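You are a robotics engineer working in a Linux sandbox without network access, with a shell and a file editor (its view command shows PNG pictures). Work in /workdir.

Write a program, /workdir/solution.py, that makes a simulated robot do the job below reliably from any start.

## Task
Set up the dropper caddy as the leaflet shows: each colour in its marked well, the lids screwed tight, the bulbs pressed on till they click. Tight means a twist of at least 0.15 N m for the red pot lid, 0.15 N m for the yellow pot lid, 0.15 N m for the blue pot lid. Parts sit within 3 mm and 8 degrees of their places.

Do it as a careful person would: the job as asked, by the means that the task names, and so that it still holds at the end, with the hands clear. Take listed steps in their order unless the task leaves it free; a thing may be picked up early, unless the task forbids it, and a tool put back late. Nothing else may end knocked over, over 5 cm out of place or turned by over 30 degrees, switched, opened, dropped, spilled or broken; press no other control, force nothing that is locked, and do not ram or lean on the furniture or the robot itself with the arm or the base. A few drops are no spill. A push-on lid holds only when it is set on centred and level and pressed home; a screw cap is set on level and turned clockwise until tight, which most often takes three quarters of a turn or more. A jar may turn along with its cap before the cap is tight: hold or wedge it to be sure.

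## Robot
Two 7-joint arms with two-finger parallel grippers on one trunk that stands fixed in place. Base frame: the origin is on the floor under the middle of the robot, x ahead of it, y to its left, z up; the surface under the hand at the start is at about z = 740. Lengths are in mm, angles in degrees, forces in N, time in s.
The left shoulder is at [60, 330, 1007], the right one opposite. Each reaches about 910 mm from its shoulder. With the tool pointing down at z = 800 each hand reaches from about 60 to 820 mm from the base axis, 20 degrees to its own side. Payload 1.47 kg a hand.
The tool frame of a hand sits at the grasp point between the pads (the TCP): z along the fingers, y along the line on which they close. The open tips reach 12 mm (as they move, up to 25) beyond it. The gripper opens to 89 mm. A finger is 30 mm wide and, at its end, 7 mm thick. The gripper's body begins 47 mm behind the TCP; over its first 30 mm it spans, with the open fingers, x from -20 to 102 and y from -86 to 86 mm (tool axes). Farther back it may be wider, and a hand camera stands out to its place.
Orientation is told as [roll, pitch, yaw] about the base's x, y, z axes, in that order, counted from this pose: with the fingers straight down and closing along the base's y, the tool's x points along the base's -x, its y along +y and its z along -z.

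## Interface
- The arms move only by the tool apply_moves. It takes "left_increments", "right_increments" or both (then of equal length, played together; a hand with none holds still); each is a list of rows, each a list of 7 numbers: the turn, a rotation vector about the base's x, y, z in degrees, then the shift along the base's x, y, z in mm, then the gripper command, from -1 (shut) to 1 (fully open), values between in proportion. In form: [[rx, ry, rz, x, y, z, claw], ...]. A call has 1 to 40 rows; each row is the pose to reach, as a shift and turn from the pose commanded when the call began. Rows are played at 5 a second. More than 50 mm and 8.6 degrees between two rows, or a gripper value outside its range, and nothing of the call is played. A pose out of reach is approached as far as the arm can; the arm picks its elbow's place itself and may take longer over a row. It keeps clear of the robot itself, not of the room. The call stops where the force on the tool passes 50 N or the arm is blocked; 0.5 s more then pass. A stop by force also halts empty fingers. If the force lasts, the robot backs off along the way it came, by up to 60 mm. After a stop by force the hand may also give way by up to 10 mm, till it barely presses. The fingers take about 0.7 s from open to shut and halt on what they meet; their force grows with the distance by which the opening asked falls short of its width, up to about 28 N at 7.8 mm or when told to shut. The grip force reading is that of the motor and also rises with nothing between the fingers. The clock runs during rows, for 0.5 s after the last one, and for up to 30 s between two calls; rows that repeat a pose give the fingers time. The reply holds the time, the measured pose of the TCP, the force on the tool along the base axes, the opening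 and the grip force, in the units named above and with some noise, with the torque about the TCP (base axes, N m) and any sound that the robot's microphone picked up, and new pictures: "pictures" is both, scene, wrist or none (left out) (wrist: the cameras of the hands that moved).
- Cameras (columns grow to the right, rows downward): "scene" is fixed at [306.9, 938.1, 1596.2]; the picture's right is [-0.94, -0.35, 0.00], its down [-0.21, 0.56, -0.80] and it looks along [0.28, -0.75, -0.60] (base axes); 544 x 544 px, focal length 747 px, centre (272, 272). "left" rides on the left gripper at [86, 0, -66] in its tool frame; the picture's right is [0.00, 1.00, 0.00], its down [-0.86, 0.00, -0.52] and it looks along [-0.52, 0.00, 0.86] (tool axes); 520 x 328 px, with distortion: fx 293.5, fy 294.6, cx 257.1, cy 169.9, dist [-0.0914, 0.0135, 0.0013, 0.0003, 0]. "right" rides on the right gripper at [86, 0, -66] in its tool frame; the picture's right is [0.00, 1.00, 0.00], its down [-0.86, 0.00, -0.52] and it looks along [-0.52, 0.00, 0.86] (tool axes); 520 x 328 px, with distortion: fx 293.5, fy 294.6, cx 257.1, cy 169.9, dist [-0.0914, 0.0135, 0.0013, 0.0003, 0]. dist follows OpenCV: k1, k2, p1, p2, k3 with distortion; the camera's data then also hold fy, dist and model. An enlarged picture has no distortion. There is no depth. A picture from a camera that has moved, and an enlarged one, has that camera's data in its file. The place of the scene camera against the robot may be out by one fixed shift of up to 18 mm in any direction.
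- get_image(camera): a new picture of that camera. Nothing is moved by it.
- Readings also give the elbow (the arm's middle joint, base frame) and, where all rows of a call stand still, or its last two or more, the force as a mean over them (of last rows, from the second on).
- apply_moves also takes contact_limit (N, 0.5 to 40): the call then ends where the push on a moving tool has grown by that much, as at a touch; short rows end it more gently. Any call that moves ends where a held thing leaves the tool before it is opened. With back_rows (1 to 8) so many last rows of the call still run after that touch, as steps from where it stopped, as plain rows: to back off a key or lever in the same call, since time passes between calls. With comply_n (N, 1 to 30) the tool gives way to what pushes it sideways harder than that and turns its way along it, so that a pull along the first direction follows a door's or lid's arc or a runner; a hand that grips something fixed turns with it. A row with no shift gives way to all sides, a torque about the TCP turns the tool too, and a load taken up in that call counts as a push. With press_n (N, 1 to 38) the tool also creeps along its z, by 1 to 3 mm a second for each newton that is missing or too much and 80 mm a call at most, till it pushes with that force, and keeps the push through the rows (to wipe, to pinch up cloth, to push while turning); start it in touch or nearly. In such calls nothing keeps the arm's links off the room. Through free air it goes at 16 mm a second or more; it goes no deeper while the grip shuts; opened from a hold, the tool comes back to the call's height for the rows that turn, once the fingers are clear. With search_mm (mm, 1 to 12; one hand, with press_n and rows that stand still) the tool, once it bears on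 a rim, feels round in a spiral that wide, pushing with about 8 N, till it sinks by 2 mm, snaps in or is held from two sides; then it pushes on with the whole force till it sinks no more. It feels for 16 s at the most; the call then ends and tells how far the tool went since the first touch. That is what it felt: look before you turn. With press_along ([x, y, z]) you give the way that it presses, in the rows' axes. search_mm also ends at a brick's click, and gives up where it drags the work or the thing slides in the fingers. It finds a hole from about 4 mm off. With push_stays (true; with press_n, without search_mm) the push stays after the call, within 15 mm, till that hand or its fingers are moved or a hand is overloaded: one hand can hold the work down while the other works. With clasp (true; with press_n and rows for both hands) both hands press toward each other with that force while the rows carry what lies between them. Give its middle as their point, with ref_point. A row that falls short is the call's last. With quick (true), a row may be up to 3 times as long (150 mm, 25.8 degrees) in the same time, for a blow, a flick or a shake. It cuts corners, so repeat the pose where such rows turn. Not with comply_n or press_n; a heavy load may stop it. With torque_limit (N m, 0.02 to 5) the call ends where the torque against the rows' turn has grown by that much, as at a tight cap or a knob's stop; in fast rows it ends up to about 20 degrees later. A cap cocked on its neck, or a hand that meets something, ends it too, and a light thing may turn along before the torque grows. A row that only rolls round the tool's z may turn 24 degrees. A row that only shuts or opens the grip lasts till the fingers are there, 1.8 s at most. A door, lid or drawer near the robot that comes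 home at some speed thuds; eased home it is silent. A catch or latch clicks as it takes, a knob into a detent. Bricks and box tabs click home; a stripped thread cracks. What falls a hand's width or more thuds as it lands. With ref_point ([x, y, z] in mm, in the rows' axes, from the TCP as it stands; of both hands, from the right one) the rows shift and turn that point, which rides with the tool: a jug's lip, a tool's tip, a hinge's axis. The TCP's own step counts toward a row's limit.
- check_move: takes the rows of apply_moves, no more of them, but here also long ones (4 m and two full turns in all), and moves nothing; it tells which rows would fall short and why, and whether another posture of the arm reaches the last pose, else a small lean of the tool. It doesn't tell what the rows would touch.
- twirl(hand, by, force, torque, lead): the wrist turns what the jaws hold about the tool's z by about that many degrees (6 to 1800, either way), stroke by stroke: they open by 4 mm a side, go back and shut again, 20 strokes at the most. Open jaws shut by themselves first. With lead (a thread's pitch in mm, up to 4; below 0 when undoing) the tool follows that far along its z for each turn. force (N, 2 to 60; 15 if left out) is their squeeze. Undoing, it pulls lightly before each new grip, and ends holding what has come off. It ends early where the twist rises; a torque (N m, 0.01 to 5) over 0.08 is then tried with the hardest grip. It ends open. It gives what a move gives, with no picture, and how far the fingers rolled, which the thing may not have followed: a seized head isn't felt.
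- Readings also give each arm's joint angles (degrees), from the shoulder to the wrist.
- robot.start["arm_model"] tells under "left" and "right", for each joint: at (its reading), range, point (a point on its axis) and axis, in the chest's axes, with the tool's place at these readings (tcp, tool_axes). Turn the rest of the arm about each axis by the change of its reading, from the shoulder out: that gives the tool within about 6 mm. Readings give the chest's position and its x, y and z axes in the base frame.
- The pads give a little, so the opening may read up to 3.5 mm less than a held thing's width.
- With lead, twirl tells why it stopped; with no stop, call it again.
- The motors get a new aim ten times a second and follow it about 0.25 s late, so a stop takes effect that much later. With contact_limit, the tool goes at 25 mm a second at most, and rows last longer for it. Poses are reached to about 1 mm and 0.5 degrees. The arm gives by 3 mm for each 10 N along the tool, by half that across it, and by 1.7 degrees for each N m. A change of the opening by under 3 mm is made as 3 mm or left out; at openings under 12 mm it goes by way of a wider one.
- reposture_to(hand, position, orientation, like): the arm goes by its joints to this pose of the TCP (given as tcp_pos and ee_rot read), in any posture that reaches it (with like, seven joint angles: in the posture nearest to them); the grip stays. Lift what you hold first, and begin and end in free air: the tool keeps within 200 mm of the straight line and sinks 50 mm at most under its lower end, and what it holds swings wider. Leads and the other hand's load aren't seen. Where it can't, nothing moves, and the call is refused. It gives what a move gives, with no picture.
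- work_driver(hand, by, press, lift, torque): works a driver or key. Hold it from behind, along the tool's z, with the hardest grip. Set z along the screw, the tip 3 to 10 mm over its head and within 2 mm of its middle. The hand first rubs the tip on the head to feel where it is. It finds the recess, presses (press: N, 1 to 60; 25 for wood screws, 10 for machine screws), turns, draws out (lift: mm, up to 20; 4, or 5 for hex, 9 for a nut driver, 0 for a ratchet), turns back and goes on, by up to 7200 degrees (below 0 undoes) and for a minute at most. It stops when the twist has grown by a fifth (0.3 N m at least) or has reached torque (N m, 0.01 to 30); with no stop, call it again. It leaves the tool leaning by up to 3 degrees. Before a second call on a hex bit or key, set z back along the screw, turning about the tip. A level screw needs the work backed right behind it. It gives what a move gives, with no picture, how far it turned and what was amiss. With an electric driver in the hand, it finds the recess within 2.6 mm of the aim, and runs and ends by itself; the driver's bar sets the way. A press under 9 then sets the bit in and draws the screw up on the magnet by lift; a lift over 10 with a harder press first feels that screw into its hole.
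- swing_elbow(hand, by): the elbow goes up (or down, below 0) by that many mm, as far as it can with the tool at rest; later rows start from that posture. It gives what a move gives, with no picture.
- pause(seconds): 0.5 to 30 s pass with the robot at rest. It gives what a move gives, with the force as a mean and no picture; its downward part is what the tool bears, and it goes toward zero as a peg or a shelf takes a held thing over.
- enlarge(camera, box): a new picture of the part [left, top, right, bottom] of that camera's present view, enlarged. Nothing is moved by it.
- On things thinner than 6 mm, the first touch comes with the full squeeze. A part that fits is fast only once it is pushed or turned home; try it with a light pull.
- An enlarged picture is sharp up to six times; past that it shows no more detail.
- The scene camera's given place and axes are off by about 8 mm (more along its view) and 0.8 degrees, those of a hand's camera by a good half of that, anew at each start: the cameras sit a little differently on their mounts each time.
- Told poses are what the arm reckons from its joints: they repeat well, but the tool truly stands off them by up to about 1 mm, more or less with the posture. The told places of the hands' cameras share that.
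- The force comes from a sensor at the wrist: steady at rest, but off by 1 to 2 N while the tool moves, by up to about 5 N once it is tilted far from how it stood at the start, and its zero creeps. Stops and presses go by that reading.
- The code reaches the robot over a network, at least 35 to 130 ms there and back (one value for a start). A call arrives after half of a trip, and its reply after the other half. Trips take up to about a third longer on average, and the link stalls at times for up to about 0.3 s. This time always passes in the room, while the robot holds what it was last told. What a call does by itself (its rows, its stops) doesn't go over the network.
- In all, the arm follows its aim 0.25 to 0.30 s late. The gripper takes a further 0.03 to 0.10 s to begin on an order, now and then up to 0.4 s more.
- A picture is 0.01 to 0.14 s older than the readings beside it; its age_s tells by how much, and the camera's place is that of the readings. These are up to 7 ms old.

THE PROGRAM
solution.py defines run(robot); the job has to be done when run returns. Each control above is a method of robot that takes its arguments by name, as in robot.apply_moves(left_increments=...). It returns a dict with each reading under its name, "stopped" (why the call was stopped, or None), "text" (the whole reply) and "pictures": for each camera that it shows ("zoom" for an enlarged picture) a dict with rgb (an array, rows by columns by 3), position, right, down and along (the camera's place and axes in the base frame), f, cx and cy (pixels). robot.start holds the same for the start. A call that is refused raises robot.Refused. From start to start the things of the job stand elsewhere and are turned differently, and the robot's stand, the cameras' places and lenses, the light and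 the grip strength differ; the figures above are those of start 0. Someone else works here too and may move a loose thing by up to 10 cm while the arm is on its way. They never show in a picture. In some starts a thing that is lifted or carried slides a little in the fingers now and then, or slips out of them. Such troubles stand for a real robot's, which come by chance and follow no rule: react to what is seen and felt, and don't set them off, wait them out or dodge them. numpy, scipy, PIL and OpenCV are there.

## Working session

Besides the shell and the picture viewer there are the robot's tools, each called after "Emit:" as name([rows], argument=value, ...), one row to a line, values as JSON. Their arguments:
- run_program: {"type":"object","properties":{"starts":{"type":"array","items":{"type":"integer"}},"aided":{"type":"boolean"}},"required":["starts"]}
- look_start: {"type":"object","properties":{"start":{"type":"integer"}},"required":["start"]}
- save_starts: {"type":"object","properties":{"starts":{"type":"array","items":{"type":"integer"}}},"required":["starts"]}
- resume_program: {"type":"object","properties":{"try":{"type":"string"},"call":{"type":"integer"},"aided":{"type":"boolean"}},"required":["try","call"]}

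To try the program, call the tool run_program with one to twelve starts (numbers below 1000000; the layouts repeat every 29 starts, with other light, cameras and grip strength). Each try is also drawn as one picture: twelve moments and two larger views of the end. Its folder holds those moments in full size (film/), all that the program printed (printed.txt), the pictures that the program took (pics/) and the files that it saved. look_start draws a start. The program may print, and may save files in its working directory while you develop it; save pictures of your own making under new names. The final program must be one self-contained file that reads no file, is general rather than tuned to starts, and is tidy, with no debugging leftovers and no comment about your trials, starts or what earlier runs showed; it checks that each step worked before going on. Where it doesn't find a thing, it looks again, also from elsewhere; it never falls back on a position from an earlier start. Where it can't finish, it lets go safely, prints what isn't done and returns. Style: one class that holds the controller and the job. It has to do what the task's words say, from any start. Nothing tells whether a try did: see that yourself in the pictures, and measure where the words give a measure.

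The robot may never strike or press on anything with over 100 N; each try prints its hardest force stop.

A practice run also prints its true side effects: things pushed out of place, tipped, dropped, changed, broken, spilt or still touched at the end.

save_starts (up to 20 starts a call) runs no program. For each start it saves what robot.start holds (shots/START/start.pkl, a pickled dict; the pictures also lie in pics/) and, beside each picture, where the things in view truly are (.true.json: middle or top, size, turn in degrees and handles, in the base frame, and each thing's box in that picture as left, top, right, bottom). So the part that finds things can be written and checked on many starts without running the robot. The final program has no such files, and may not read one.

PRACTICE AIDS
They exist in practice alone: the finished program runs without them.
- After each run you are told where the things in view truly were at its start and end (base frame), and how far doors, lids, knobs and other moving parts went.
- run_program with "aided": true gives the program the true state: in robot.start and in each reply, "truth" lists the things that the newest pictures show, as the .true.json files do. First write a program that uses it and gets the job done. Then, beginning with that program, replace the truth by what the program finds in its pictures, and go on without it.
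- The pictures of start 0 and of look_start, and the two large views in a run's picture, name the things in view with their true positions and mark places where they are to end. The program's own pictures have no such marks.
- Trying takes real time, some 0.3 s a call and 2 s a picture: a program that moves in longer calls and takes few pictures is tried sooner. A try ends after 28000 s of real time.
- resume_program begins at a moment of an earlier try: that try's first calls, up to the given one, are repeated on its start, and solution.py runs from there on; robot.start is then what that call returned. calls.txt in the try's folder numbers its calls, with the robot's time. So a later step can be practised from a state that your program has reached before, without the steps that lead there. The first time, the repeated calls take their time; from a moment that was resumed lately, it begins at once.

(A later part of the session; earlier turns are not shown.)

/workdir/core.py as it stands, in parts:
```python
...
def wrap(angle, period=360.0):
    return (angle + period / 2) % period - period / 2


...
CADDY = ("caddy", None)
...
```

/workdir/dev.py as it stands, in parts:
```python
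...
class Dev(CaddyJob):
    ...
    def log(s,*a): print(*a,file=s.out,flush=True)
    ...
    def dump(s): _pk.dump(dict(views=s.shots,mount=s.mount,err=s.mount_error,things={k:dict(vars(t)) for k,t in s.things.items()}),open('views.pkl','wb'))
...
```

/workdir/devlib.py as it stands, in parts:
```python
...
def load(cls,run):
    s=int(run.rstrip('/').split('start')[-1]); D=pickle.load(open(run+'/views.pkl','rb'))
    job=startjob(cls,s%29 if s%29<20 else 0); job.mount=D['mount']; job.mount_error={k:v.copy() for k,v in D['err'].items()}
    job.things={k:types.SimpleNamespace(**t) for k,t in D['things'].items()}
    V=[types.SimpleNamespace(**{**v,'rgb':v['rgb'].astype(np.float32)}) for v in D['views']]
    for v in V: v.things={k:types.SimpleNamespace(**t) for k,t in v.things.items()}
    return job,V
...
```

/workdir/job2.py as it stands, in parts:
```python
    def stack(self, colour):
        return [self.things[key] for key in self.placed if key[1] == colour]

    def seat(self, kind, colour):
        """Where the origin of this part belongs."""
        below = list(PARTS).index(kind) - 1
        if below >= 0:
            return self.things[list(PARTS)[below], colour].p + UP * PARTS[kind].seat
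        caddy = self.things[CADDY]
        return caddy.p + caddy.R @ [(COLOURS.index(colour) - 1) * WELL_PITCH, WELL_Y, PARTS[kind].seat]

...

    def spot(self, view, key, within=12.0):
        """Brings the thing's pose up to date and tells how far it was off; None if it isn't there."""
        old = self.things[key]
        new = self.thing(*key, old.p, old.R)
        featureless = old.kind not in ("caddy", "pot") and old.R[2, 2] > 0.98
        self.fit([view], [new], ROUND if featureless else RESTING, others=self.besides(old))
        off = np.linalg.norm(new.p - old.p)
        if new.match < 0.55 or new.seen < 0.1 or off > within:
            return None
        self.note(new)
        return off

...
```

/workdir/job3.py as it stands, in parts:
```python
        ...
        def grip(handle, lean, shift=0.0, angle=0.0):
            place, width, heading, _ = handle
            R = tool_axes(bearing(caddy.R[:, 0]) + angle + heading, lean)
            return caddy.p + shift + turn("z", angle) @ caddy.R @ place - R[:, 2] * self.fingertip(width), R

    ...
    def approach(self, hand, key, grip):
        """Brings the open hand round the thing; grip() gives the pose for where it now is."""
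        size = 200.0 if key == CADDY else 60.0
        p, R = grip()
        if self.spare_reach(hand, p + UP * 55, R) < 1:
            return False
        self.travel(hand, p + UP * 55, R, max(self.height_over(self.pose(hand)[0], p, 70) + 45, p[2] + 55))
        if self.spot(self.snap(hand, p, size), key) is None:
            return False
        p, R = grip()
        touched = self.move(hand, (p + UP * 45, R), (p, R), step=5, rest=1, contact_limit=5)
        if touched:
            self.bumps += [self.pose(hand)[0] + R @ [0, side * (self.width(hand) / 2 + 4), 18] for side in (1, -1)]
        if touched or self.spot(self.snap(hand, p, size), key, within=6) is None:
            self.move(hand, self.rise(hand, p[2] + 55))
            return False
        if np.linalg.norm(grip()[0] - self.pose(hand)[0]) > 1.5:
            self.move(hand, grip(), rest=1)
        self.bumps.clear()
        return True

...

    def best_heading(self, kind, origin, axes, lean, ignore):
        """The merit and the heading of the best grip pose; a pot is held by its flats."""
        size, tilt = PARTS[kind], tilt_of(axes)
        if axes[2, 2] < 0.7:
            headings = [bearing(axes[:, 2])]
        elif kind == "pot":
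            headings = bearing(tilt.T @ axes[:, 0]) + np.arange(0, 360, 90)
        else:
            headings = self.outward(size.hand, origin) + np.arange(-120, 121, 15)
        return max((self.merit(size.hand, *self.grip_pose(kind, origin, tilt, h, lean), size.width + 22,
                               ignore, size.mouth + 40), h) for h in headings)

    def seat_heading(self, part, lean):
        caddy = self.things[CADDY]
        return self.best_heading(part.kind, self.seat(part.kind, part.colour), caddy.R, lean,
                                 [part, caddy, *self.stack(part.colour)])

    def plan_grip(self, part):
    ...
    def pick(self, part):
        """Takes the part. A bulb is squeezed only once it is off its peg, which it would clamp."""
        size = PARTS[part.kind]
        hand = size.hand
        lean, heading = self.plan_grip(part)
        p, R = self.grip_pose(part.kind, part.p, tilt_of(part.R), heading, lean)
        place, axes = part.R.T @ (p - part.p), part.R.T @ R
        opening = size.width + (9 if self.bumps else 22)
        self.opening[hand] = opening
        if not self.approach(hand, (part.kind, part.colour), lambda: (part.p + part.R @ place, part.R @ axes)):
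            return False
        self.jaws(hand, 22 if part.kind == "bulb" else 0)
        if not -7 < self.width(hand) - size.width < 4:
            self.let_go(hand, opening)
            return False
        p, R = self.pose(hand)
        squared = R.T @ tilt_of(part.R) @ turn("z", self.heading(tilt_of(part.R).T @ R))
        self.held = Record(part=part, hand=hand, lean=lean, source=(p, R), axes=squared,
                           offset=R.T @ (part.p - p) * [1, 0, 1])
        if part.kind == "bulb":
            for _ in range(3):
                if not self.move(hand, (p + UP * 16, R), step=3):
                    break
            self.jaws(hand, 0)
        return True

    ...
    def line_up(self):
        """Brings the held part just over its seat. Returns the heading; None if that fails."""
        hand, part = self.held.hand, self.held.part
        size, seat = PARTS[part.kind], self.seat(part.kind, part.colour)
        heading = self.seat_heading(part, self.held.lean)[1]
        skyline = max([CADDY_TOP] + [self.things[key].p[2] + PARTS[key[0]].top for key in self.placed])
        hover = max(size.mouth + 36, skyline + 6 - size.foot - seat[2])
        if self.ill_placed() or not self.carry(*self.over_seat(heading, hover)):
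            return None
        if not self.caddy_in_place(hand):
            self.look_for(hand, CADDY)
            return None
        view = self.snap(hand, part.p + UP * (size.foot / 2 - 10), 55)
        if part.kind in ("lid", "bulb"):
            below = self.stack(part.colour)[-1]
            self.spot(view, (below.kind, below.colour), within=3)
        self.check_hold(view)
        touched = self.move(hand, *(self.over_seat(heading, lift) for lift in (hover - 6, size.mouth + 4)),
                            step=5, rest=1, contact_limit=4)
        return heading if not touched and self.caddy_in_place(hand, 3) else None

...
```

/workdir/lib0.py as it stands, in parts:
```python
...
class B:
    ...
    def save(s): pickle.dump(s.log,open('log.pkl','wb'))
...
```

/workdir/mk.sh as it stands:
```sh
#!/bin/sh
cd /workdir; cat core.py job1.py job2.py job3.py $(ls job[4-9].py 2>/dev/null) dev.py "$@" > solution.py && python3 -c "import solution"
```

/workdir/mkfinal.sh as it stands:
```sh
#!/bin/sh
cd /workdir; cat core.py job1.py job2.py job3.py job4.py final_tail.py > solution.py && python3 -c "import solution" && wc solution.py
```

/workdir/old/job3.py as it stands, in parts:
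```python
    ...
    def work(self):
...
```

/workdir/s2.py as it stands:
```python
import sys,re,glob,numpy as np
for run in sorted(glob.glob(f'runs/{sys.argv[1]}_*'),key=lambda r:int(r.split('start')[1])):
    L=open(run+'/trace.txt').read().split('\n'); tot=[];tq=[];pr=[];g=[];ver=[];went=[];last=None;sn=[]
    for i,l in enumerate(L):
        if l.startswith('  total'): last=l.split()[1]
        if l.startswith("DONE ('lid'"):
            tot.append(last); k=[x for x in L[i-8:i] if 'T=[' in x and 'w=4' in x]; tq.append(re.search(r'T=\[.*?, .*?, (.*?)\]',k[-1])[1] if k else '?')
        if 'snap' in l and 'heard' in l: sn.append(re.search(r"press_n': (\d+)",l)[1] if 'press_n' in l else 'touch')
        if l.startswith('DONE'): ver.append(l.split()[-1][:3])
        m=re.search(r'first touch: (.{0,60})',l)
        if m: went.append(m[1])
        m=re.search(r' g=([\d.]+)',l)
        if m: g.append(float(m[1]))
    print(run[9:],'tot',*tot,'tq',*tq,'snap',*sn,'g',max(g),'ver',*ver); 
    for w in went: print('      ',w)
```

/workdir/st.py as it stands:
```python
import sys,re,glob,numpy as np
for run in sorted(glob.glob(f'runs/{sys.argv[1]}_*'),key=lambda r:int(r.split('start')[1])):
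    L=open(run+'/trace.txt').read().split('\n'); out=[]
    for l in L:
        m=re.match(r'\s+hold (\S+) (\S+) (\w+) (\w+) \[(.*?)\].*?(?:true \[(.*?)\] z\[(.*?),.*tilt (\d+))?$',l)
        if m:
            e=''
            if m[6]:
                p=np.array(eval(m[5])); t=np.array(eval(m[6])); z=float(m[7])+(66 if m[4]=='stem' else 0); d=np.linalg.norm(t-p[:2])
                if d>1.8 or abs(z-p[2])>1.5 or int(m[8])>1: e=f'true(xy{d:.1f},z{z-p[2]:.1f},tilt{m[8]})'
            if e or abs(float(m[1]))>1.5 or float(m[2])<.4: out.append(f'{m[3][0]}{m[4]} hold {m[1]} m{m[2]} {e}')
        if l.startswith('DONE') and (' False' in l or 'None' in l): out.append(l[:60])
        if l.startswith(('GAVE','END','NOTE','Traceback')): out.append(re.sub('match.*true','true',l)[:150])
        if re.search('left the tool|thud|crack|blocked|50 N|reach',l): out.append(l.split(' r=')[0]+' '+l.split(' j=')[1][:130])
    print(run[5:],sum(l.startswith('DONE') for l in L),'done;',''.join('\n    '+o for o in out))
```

```bash
cd /workdir; python3 - <<'E'
import re,glob,numpy as np,collections
S=collections.defaultdict(list); P=collections.defaultdict(list)
for f in glob.glob('runs/018*/trace.txt')+glob.glob('runs/02[36]*/trace.txt'):
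    L=open(f).read().split('\n'); cur=None
    for i,l in enumerate(L):
        if l.startswith('INSTALL'): cur=l.split()[1]; n=0; cad=None
        if l.startswith('LOOK'): cur=None
        m=re.match(r'\s+fit (\w*) (\w+) \[(.*?)\] yaw (\S+).*match (\S+) seen (\S+) true \[(.*?)\]',l)
        if m and cur and 'snap' in L[i-1]:
            p=np.array(eval(m[3])); e=np.linalg.norm(p[:2]-eval(m[7]))
            if m[2]=='caddy': cad=p,np.radians(float(m[4]))
            if m[2]==cur:
                n+=1
                if e<12: S[cur,min(n,3)].append((float(m[5]),float(m[6]),e))
            elif m[2]!='caddy' and cad:
                k=('red','yellow','blue').index(m[1])-1; c,a=cad
                w=c[:2]+np.array([[np.cos(a),-np.sin(a)],[np.sin(a),np.cos(a)]])@[k*85.2,10]
                P[m[2]].append((np.linalg.norm(w-eval(m[7])),e,np.linalg.norm(w-p[:2]),float(m[5])))
for k in sorted(S):
    v=np.array(S[k]); print(k,len(v),'match',np.sort(v[:,0])[:3],'seen',np.sort(v[:,1])[:3],'err max',np.round(np.sort(v[:,2])[-2:],1))
for k,v in P.items():
    v=np.array(v); a=(v[:,2]<3)&(v[:,3]>.55); print(k,len(v),'accepted',a.sum(),'err from caddy mean/max',np.round([v[a,0].mean(),v[a,0].max()],1),'err own fit',np.round([v[a,1].mean(),v[a,1].max()],1))
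E
python3 - <<'E'
import re
for s in (250003,2311):
    L=[l.split() for l in open(f'/workdir/runs/025_start{s}/calls.txt') if l[0].isdigit()]
    print(s,''.join({'apply_moves':'a','enlarge':'E'}.get(l[3],'<'+l[3]+'>') for l in L))
E
```

```text
('bulb', 1) 9 match [0.98 0.99 0.99] seen [1. 1. 1.] err max [1.1 1.2]
('bulb', 2) 9 match [0.76 0.85 0.86] seen [0.91 0.92 0.92] err max [1.2 1.5]
('bulb', 3) 9 match [1. 1. 1.] seen [0.7  0.71 0.71] err max [1. 1.]
('lid', 1) 15 match [0.98 1.   1.  ] seen [1. 1. 1.] err max [1.1 1.2]
('lid', 2) 15 match [0.79 0.9  0.94] seen [1. 1. 1.] err max [1.5 1.6]
('lid', 3) 13 match [0.8  0.85 0.86] seen [0.45 0.45 0.45] err max [0.9 1.5]
('pot', 1) 13 match [0.96 0.97 0.97] seen [1. 1. 1.] err max [1.5 1.6]
('pot', 2) 13 match [0.8  0.82 0.89] seen [0.95 0.97 1.  ] err max [1.5 1.5]
('pot', 3) 13 match [0.97 0.97 0.98] seen [0.72 0.72 0.73] err max [1.3 1.9]
('stem', 1) 9 match [0.87 0.92 0.93] seen [1. 1. 1.] err max [1.1 1.2]
('stem', 2) 9 match [0.79 0.86 0.87] seen [1. 1. 1.] err max [1.3 1.3]
('stem', 3) 9 match [0.88 0.95 0.95] seen [0.4  0.43 0.43] err max [0.8 0.9]
pot 19 accepted 10 err from caddy mean/max [1.1 1.7] err own fit [0.8 1.3]
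stem 9 accepted 9 err from caddy mean/max [1.3 2.1] err own fit [0.7 1.1]
250003 aaEaEaEaEa<reposture_to>aEaEaEaEaEaEaEaaaEaEaEaaEEaEaaaaaEaEaEaaEEaEaaaEaEaEaaEEaEaaaaaEaEaEaaEEaEaaaaaaaaaaaaaaaaaaaaaaaaaaEaEaEaaEEaEaaaaaaaaaaaaaaaaaaaaaaaaaEaEaEaaEEaEaEEaEaEEaEaaaaaEEEEaEaEaEaEaaEEaEaEEaEaEEaEaaaaaEEEEaEaEaEaEaaEEaEaEEaEaaaaaaaaaaaaaaaaaaaaaEaaEaEaaEEaEaaaEaEaEaaEEaEaaaEaEaEaaEEaEaaaEaEaEaaaaEEaEaaaaaEaEaEaaaaEEaEaaaaaEaEaEaaaaEEaEaaaaaEaaa
2311 aaEaEaEaEaaEaEaEaEaEaEaEaEaaaaEaEaEaaEEaEaaaEaEaEaaEEaEaaaaEaEaEaaEEaEaaaaaEaEaEaaEEaEaaaaaaaaaaaaaaaaaaaaaaaaEaEaEaaEEaEaaaaaaaaaaaaaaaaaaaaaaaaaEaEaEaaaEEaEaaaaaaaaaaaaaaaaaaaaaaaaaaaaaaaaaEaaEaEaaEEaEaaaEaEaEaaEEaEaaaEaEaEaaEEaEaaaEaEaEaaaaEEaEaaaaaEaEaEaaaaEEaEaaaaaEaEaEaaaaEEaEaaaaaEaaa
```

```bash
cd /workdir && python3 - <<'E'
def sub(f,a,b):
    s=open(f).read(); assert s.count(a)==1,(f,a,s.count(a)); open(f,'w').write(s.replace(a,b))
sub('job2.py','''        if new.match < 0.55 or new.seen < 0.1 or off > within:
''','''        if new.match < 0.55 or new.seen < (0.03 if key == CADDY else 0.1) or off > within:
''')
sub('job3.py','''    def best_heading(self, kind, origin, axes, lean, ignore):
        """The merit and the heading of the best grip pose; a pot is held by its flats."""
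''','''    def best_heading(self, kind, origin, axes, lean, ignore, avoid=()):
        """The merit and the heading of the best grip pose; a pot is held by its flats."""
''')
sub('job3.py','''                               ignore, size.mouth + 40), h) for h in headings)

    def seat_heading(self, part, lean):
        caddy = self.things[CADDY]
        return self.best_heading(part.kind, self.seat(part.kind, part.colour), caddy.R, lean,
                                 [part, caddy, *self.stack(part.colour)])
''','''                               ignore, size.mouth + 40) - 5 * any(abs(wrap(h - a)) < 25 for a in avoid), h)
                   for h in headings)

    def seat_heading(self, part, lean, avoid=()):
        caddy = self.things[CADDY]
        return self.best_heading(part.kind, self.seat(part.kind, part.colour), caddy.R, lean,
                                 [part, caddy, *self.stack(part.colour)], avoid)
''')
sub('job3.py','''source=(p, R), axes=squared,
                           offset=R.T @ (part.p - p) * [1, 0, 1])''','''source=(p, R), axes=squared,
                           offset=R.T @ (part.p - p) * [1, 0, 1], headings=[])''')
sub('job3.py','''        """Brings the held part just over its seat. Returns the heading; None if that fails."""
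''','''        """Brings the held part just over its seat, from a new side each time.

        Returns the heading; None if that fails.
        """
''')
sub('job3.py','''        heading = self.seat_heading(part, self.held.lean)[1]
''','''        heading = self.seat_heading(part, self.held.lean, self.held.headings)[1]
        self.held.headings.append(heading)
''')
E
cat > e17.py <<'E'

class Veto(Dev):
    vetoed=0
    def install(s,kind,colour):
        s.vetoed=0; return super().install(kind,colour)
    def caddy_in_place(s,hand,within=12.0):
        r=super().caddy_in_place(hand,within)
        if not r: s.log('NOTE real veto',within)
        if within==3 and s.tried[-1][1]=='yellow' and s.vetoed<2:
            s.vetoed+=1; s.log('NOTE veto',s.tried[-1],np.round(s.held.headings)); return False
        return r

def run(robot):
    j=Veto(robot)
    try: j.work()
    finally: j.dump()
E
./mk.sh e17.py
```

```text
(no output)
```

Emit:
run_program(starts=[8123,777777,250003], aided=true)

```text
start 8123: the program ran to its end; ended at 537 s after 304 calls; force stops 0; side effects: none; picture: runs/027_start8123/film.png
truly, at the start (base frame, mm): dropper caddy base middle [494.0, 102.0, 756.0], turned -159.0 degrees; red dye pot middle [614.0, 377.0, 779.0], turned -90.0 degrees; red dropper stem middle [617.0, -175.0, 796.0], turned -89.0 degrees; yellow dye pot middle [704.0, 371.0, 779.0], turned -100.0 degrees; yellow dropper stem middle [616.0, -113.0, 796.0], turned -89.0 degrees; blue dye pot middle [524.0, 383.0, 779.0], turned -91.0 degrees; blue dropper stem middle [615.0, -51.0, 796.0], turned -89.0 degrees; red pot lid middle [698.0, 283.0, 756.0], turned -94.0 degrees; red dropper bulb middle [440.0, -116.0, 769.0], turned -89.0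 degrees; yellow pot lid middle [518.0, 295.0, 756.0], turned -94.0 degrees; yellow dropper bulb middle [504.0, -70.0, 769.0], turned -89.0 degrees; blue pot lid middle [608.0, 289.0, 756.0], turned -94.0 degrees; blue dropper bulb middle [506.0, -160.0, 769.0], turned -89.0 degrees; dropper tray middle [530.0, -114.0, 777.0], turned -89.0 degrees; yellow dough bead middle [518.0, -313.0, 762.0], turned -82.0 degrees; green dough bead middle [592.0, -315.0, 762.0], turned -176.0 degrees
truly, at the end (base frame, mm): dropper caddy base middle [494.0, 102.0, 756.0], turned -160.0 degrees; red dye pot middle [576.0, 123.0, 786.0], turned -70.0 degrees; blue dye pot middle [418.0, 64.0, 786.0], turned -70.0 degrees; blue dropper stem middle [418.0, 64.0, 809.0], turned -98.0 degrees; red pot lid middle [576.0, 123.0, 818.0], turned 98.0 degrees; yellow pot lid middle [497.0, 94.0, 818.0], turned 91.0 degrees; blue pot lid middle [418.0, 64.0, 818.0], turned 59.0 degrees; blue dropper bulb middle [418.0, 64.0, 867.0], turned -61.0 degrees; blue dough bead middle [514.0, -396.0, 762.0], turned -129.0 degrees; blue dough bead middle [593.0, -398.0, 762.0], turned 12.0 degrees; counting frame base middle [583.0, -630.0, 758.0], turned -90.0 degrees; pot tray middle [611.0, 334.0, 750.0], turned -94.0 degrees; bead tray middle [628.0, -355.0, 750.0], turned -90.0 degrees; blue dough bead middle [663.0, -394.0, 762.0], turned -66.0 degrees; red dough bead middle [665.0, -311.0, 762.0], turned 90.0 degrees
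The caddy is set up.

start 777777: the program ran to its end; ended at 591 s after 347 calls; force stops 0; side effects: none; picture: runs/027_start777777/film.png
truly, at the start (base frame, mm): dropper caddy base middle [628.0, 86.0, 756.0], turned -176.0 degrees; red dye pot middle [557.0, 330.0, 779.0], turned -90.0 degrees; red dropper stem middle [641.0, -166.0, 796.0], turned -90.0 degrees; yellow dye pot middle [647.0, 324.0, 779.0], turned -100.0 degrees; yellow dropper stem middle [641.0, -104.0, 796.0], turned -90.0 degrees; blue dye pot middle [467.0, 335.0, 779.0], turned -91.0 degrees; blue dropper stem middle [641.0, -42.0, 796.0], turned -90.0 degrees; red pot lid middle [641.0, 236.0, 756.0], turned -94.0 degrees; red dropper bulb middle [465.0, -104.0, 769.0], turned -90.0 degrees; yellow pot lid middle [462.0, 247.0, 756.0], turned -94.0 degrees; yellow dropper bulb middle [530.0, -59.0, 769.0], turned -90.0 degrees; blue pot lid middle [551.0, 242.0, 756.0], turned -94.0 degrees; blue dropper bulb middle [530.0, -149.0, 769.0], turned -90.0 degrees; dropper tray middle [555.0, -104.0, 777.0], turned -90.0 degrees
truly, at the end (base frame, mm): dropper caddy base middle [509.0, 88.0, 756.0], turned -177.0 degrees; red dye pot middle [595.0, 83.0, 786.0], turned -87.0 degrees; red dropper stem middle [595.0, 83.0, 809.0], turned -68.0 degrees; yellow dye pot middle [510.0, 78.0, 786.0], turned -87.0 degrees; yellow dropper stem middle [510.0, 79.0, 809.0], turned -39.0 degrees; blue dye pot middle [425.0, 74.0, 786.0], turned -87.0 degrees; blue dropper stem middle [426.0, 75.0, 809.0], turned -68.0 degrees; red pot lid middle [595.0, 83.0, 818.0], turned -16.0 degrees; red dropper bulb middle [595.0, 83.0, 867.0], turned -86.0 degrees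; yellow pot lid middle [510.0, 78.0, 818.0], turned 100.0 degrees; yellow dropper bulb middle [510.0, 79.0, 867.0], turned -51.0 degrees; blue pot lid middle [425.0, 74.0, 818.0], turned 62.0 degrees; blue dropper bulb middle [426.0, 75.0, 867.0], turned -63.0 degrees; bead tray middle [628.0, -455.0, 750.0], turned -90.0 degrees; pot tray middle [554.0, 287.0, 750.0], turned -94.0 degrees
The caddy is set up.

start 250003: the program ran to its end; ended at 584 s after 322 calls; force stops 0; side effects: none; picture: runs/027_start250003/film.png
truly, at the start (base frame, mm): dropper caddy base middle [639.0, 27.0, 756.0], turned -168.0 degrees; red dye pot middle [649.0, 267.0, 779.0], turned -86.0 degrees; red dropper stem middle [764.0, -287.0, 796.0], turned -90.0 degrees; yellow dye pot middle [739.0, 268.0, 779.0], turned -96.0 degrees; yellow dropper stem middle [764.0, -225.0, 796.0], turned -90.0 degrees; blue dye pot middle [559.0, 267.0, 779.0], turned -87.0 degrees; blue dropper stem middle [764.0, -163.0, 796.0], turned -90.0 degrees; red pot lid middle [740.0, 180.0, 756.0], turned -90.0 degrees; red dropper bulb middle [588.0, -225.0, 769.0], turned -90.0 degrees; yellow pot lid middle [560.0, 179.0, 756.0], turned -90.0 degrees; yellow dropper bulb middle [653.0, -180.0, 769.0], turned -90.0 degrees; blue pot lid middle [650.0, 179.0, 756.0], turned -90.0 degrees; blue dropper bulb middle [653.0, -270.0, 769.0], turned -90.0 degrees; pot tray middle [649.0, 224.0, 750.0], turned -90.0 degrees; blue dough bead middle [564.0, -496.0, 762.0], turned -129.0 degrees; yellow dough bead middle [569.0, -413.0, 762.0], turned -82.0 degrees
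truly, at the end (base frame, mm): dropper caddy base middle [568.0, -9.0, 756.0], turned -170.0 degrees; red dye pot middle [654.0, -4.0, 786.0], turned -80.0 degrees; red dropper stem middle [655.0, -4.0, 809.0], turned -64.0 degrees; yellow dye pot middle [571.0, -19.0, 786.0], turned -80.0 degrees; yellow dropper stem middle [571.0, -18.0, 809.0], turned -38.0 degrees; blue dye pot middle [487.0, -34.0, 786.0], turned -80.0 degrees; blue dropper stem middle [487.0, -34.0, 809.0], turned -67.0 degrees; red pot lid middle [654.0, -4.0, 818.0], turned 103.0 degrees; red dropper bulb middle [655.0, -4.0, 867.0], turned -72.0 degrees; yellow pot lid middle [571.0, -19.0, 818.0], turned 103.0 degrees; yellow dropper bulb middle [571.0, -18.0, 867.0], turned -41.0 degrees; blue pot lid middle [487.0, -34.0, 818.0], turned 70.0 degrees; blue dropper bulb middle [487.0, -34.0, 867.0], turned -64.0 degrees; bead tray middle [678.0, -455.0, 750.0], turned -90.0 degrees; blue dough bead middle [713.0, -494.0, 762.0], turned -66.0 degrees; red dough bead middle [715.0, -411.0, 762.0], turned 90.0 degrees
The caddy is set up.
```

```bash
cd /workdir; python3 st.py 027 | grep -v "insert failed yellow" | cut -c1-150; python3 s2.py 027 | cut -c1-170 | grep -v "^   "; grep -h "fit yellow bulb\|fit red bulb" runs/027_start8123/trace.txt | grep "843.0" | cut -c1-140
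```

```text
027_start8123 12 done; 
    NOTE veto ('pot', 'yellow') [21.]
    NOTE veto ('pot', 'yellow') [21. 21.]
    NOTE veto ('lid', 'yellow') [-28.]
    NOTE veto ('lid', 'yellow') [-28. -58.]
    rstem hold -2.2 m1 true(xy0.3,z-2.3,tilt0)
    NOTE veto ('stem', 'yellow') [44.]
    NOTE veto ('stem', 'yellow') [44. 14.]
    ybulb hold -1.6 m1 
    NOTE veto ('bulb', 'yellow') [44.]
    NOTE veto ('bulb', 'yellow') [44. 14.]
    bbulb hold -1.6 m1 
027_start250003 12 done; 
    NOTE veto ('pot', 'yellow') [12.]
    NOTE veto ('pot', 'yellow') [12. 12.]
    rlid hold 0.0 m1 true(xy2.4,z0.2,tilt0)
    NOTE veto ('lid', 'yellow') [-35.]
    NOTE veto ('lid', 'yellow') [-35. -64.]
    NOTE veto ('stem', 'yellow') [31.]
    NOTE veto ('stem', 'yellow') [31.  1.]
    NOTE veto ('bulb', 'yellow') [31.]
    NOTE veto ('bulb', 'yellow') [31.  1.]
027_start777777 12 done; 
    NOTE veto ('pot', 'yellow') [4.]
    NOTE veto ('pot', 'yellow') [4. 4.]
    NOTE veto ('lid', 'yellow') [-29.]
    NOTE veto ('lid', 'yellow') [-29. -59.]
    NOTE failed ('stem', 'yellow') False
    NOTE look ('stem', 'yellow') True yellow stem [640.8, -104.4, 815.0] yaw -0.1 tilt 0.0 true [641.0, -104.0] z[749.0, 842.0] yaw -90.0 tilt 0
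    NOTE veto ('stem', 'yellow') [42.]
    NOTE veto ('stem', 'yellow') [42. 12.]
    rbulb hold -2.6 m1 true(xy2.0,z-2.3,tilt0)
    ybulb hold -3.3 m1 true(xy1.5,z-3.1,tilt0)
    NOTE veto ('bulb', 'yellow') [42.]
    NOTE veto ('bulb', 'yellow') [42. 12.]
    ybulb hold 0.0 m1 true(xy2.1,z1.1,tilt0)
start8123 tot 543 543 538 tq 0.41 0.29 0.27 snap 22 22 22 g 28.7 ver Tru Tru Tru Tru Tru Tru Tru Tru Tru Tru Tru Tru
start250003 tot 545 543 537 tq 0.4 0.27 0.27 snap 22 22 22 g 28.7 ver Tru Tru Tru Tru Tru Tru Tru Tru Tru Tru Tru Tru
start777777 tot 637 547 550 tq 0.44 0.39 0.41 snap 22 22 22 g 28.7 ver Tru Tru Tru Tru Tru Tru Tru Tru Tru Tru Tru Tru
   fit red bulb [576.6, 123.0, 843.0] yaw 41.5 tilt 0.0 match 1.00 seen 0.68 true [577.0, 123.0] z[843.0, 892.0] yaw -79.0 tilt 0
   fit yellow bulb [497.5, 94.4, 843.0] yaw 74.3 tilt 0.0 match 0.96 seen 0.70 true [497.0, 94.0] z[843.0, 892.0] yaw -47.0 tilt 0
```

```bash
cd /workdir && f=runs/027_start777777/trace.txt; awk '/INSTALL/{exit} 1' $f | grep -E "stem" | sed -E 's/ z\[.*//; s/tilt 0.0 //' | cut -c1-120; echo ...; awk '/INSTALL stem yellow/{n++} n==1' $f | grep -v snap | sed -E 's/ F=.*j=/ j=/; s/ z\[.*//; s/tilt 0.0 //' | cut -c1-150 | head -8; awk '/INSTALL stem yellow/{n++} n==2' $f | grep -E "LOOK|cand|fit yellow" | sed -E 's/ z\[.*//; s/tilt 0.0 //' | cut -c1-120 | head -7
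```

```text
   cand blue stem [642.7, -45.1, 814.0] yaw 0.3 match 0.71 seen 1.00 true [641.0, -42.0]
   cand red stem [642.7, -168.5, 814.7] yaw 0.9 match 0.78 seen 1.00 true [641.0, -166.0]
   cand yellow stem [642.6, -106.9, 814.9] yaw 0.6 match 0.82 seen 1.00 true [641.0, -104.0]
   fit red stem [640.6, -166.4, 815.0] yaw 0.8 match 0.74 seen 0.09 true [641.0, -166.0]
   fit yellow stem [640.5, -104.1, 815.0] yaw 2.1 match 0.81 seen 0.20 true [641.0, -104.0]
   fit blue stem [640.5, -41.6, 815.0] yaw -0.6 match 0.86 seen 0.13 true [641.0, -42.0]
...
INSTALL stem yellow call 228
   plan [0. 6.] [-0. 42.]
#229 apply r t=428.9 p=[640.7, -104.3, 898.0] r=[0.1, 0.1, -173.6] j=[15, 33, 8, 83, -5, 64, 18]  
   fit yellow stem [641.0, -104.8, 815.0] yaw 2.1 match 0.96 seen 1.00 true [641.0, -104.0]
#231 apply r t=432.3 p=[641.1, -105.2, 842.5] r=[0.1, 0.1, -173.6] j=[15, 37, 8, 86, -6, 57, 18] {'contact_limit': 5} 
   fit yellow stem [641.5, -104.8, 815.0] yaw 2.1 match 0.49 seen 1.00 true [641.0, -104.0]
#233 apply r t=433.6 p=[640.7, -105.2, 897.4] r=[0.1, 0.1, -173.6] j=[15, 33, 8, 83, -5, 64, 18]  
NOTE failed ('stem', 'yellow') False
LOOK ('stem', 'yellow')
   cand yellow stem [640.8, -104.4, 820.7] yaw 5.1 match 1.00 seen 1.00 true [641.0, -104.0]
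   cand yellow stem [640.8, -104.4, 820.2] yaw 1.3 match 1.00 seen 1.00 true [641.0, -104.0]
   fit yellow stem [640.7, -104.2, 816.2] yaw 6.2 tilt 0.6 match 0.92 seen 1.00 true [641.0, -104.0]
   fit yellow stem [640.8, -104.4, 816.1] yaw -0.1 match 0.92 seen 1.00 true [641.0, -104.0]
   fit yellow bulb [530.1, -59.7, 745.0] yaw 4.9 match 1.00 seen 0.63 true [530.0, -59.0]
   fit yellow stem [640.7, -104.8, 815.0] yaw -0.1 match 0.98 seen 1.00 true [641.0, -104.0]
```

```bash
cd /workdir; python3 - <<'E'
import re,glob,numpy as np,collections,pickle
S=collections.defaultdict(list)
for f in sorted(glob.glob('runs/01[89]*/trace.txt')+glob.glob('runs/02[1-7]*/trace.txt')):
    L=open(f).read().split('\n')
    for i,l in enumerate(L):
        m=re.match(r'\s+fit (\w*) (\w+) \[(.*?)\] yaw \S+ tilt 0.0 match (\S+) seen (\S+) true \[(.*?)\].*tilt 0$',l)
        if m and 'snap' in L[i-1] and "'contact_limit': 5" in L[i-2]:
            e=np.linalg.norm(np.array(eval(m[3]))[:2]-eval(m[6]))
            if e<5: S[m[2],m[1]].append(float(m[4]))
for k in sorted(S): print(k,len(S[k]),np.sort(S[k])[:5].tolist())
d=pickle.load(open('runs/027_start777777/views.pkl','rb'))
from PIL import Image
vs=[v for v in d['views'] if v['n'] in (230,232)]
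L=open('runs/027_start777777/trace.txt').read().split('\n')
i=[k for k,l in enumerate(L) if "'contact_limit': 5" in l and 'p=[64' in l and ', -10' in l][-1]; print(L[i+2][:110])
vs=[vs[-1],d['views'][int(L[i+1].split()[-1])]]
Image.fromarray(np.hstack([v['rgb'] for v in vs])).resize((1040,328)).save('v/stem.png')
E
```

```text
('bulb', 'blue') 29 [0.86, 0.88, 0.89, 0.9, 0.9]
('bulb', 'red') 37 [0.76, 0.8, 0.81, 0.81, 0.82]
('bulb', 'yellow') 28 [0.72, 0.74, 0.74, 0.76, 0.76]
('caddy', '') 33 [0.65, 0.7, 0.71, 0.71, 0.72]
('lid', 'blue') 33 [0.72, 0.96, 0.96, 0.98, 0.98]
('lid', 'red') 39 [0.76, 0.91, 0.94, 0.94, 0.95]
('lid', 'yellow') 36 [0.62, 0.64, 0.66, 0.71, 0.72]
('pot', 'blue') 37 [0.81, 0.82, 0.82, 0.83, 0.84]
('pot', 'red') 34 [0.8, 0.8, 0.82, 0.83, 0.84]
('pot', 'yellow') 38 [0.78, 0.82, 0.83, 0.83, 0.84]
('stem', 'blue') 32 [0.66, 0.68, 0.7, 0.78, 0.83]
('stem', 'red') 31 [0.62, 0.68, 0.69, 0.75, 0.76]
('stem', 'yellow') 35 [0.49, 0.6, 0.69, 0.7, 0.76]
   fit yellow stem [641.4, -104.9, 815.0] yaw -0.1 tilt 0.0 match 0.69 seen 1.00 true [641.0, -104.0] z[749.0,
```

View /workdir/v/stem.png

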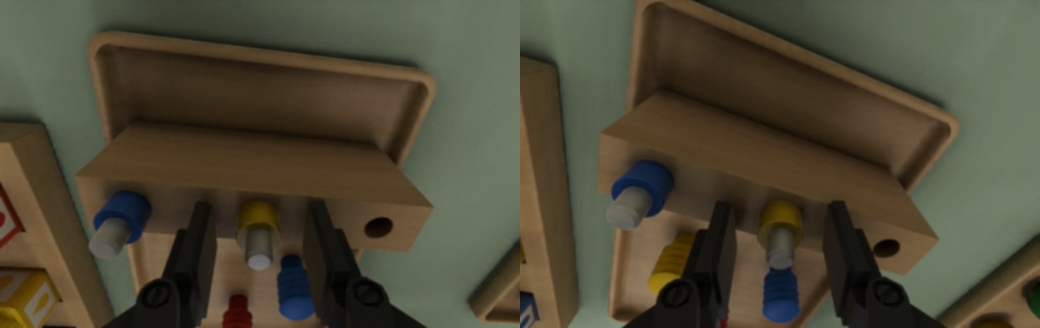

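```bash
cd /workdir && python3 - <<'E'
def sub(f,a,b):
    s=open(f).read(); assert s.count(a)==1,(f,a,s.count(a)); open(f,'w').write(s.replace(a,b))
sub('job2.py','def spot(self, view, key, within=12.0):','def spot(self, view, key, within=12.0, match=0.55):')
sub('job2.py','if new.match < 0.55 or new.seen','if new.match < match or new.seen')
sub('job3.py','''        """Brings the open hand round the thing; grip() gives the pose for where it now is."""
''','''        """Brings the open hand round the thing; grip() gives the pose for where it now is.

        Less is asked of the second look, since the thing then lies in the hand's shadow.
        """
''')
sub('job3.py','key, within=6) is None:','key, within=6, match=0.3) is None:')
E
./mkfinal.sh && cp solution.py old/final_v3.py && awk 'length>115{print FNR": "length}' solution.py; diff old/final_v2.py solution.py | grep -c '^>' ; python3 -c "
for s in (1308,2439,3506,4643,5826,6999,8152,9013,10411,11566,12771,13999): print(s,s%29,end='; ')"
```

```text
 1176  7199 60294 solution.py
19
1308 3; 2439 3; 3506 26; 4643 3; 5826 26; 6999 10; 8152 3; 9013 23; 10411 0; 11566 24; 12771 11; 13999 21; 
```

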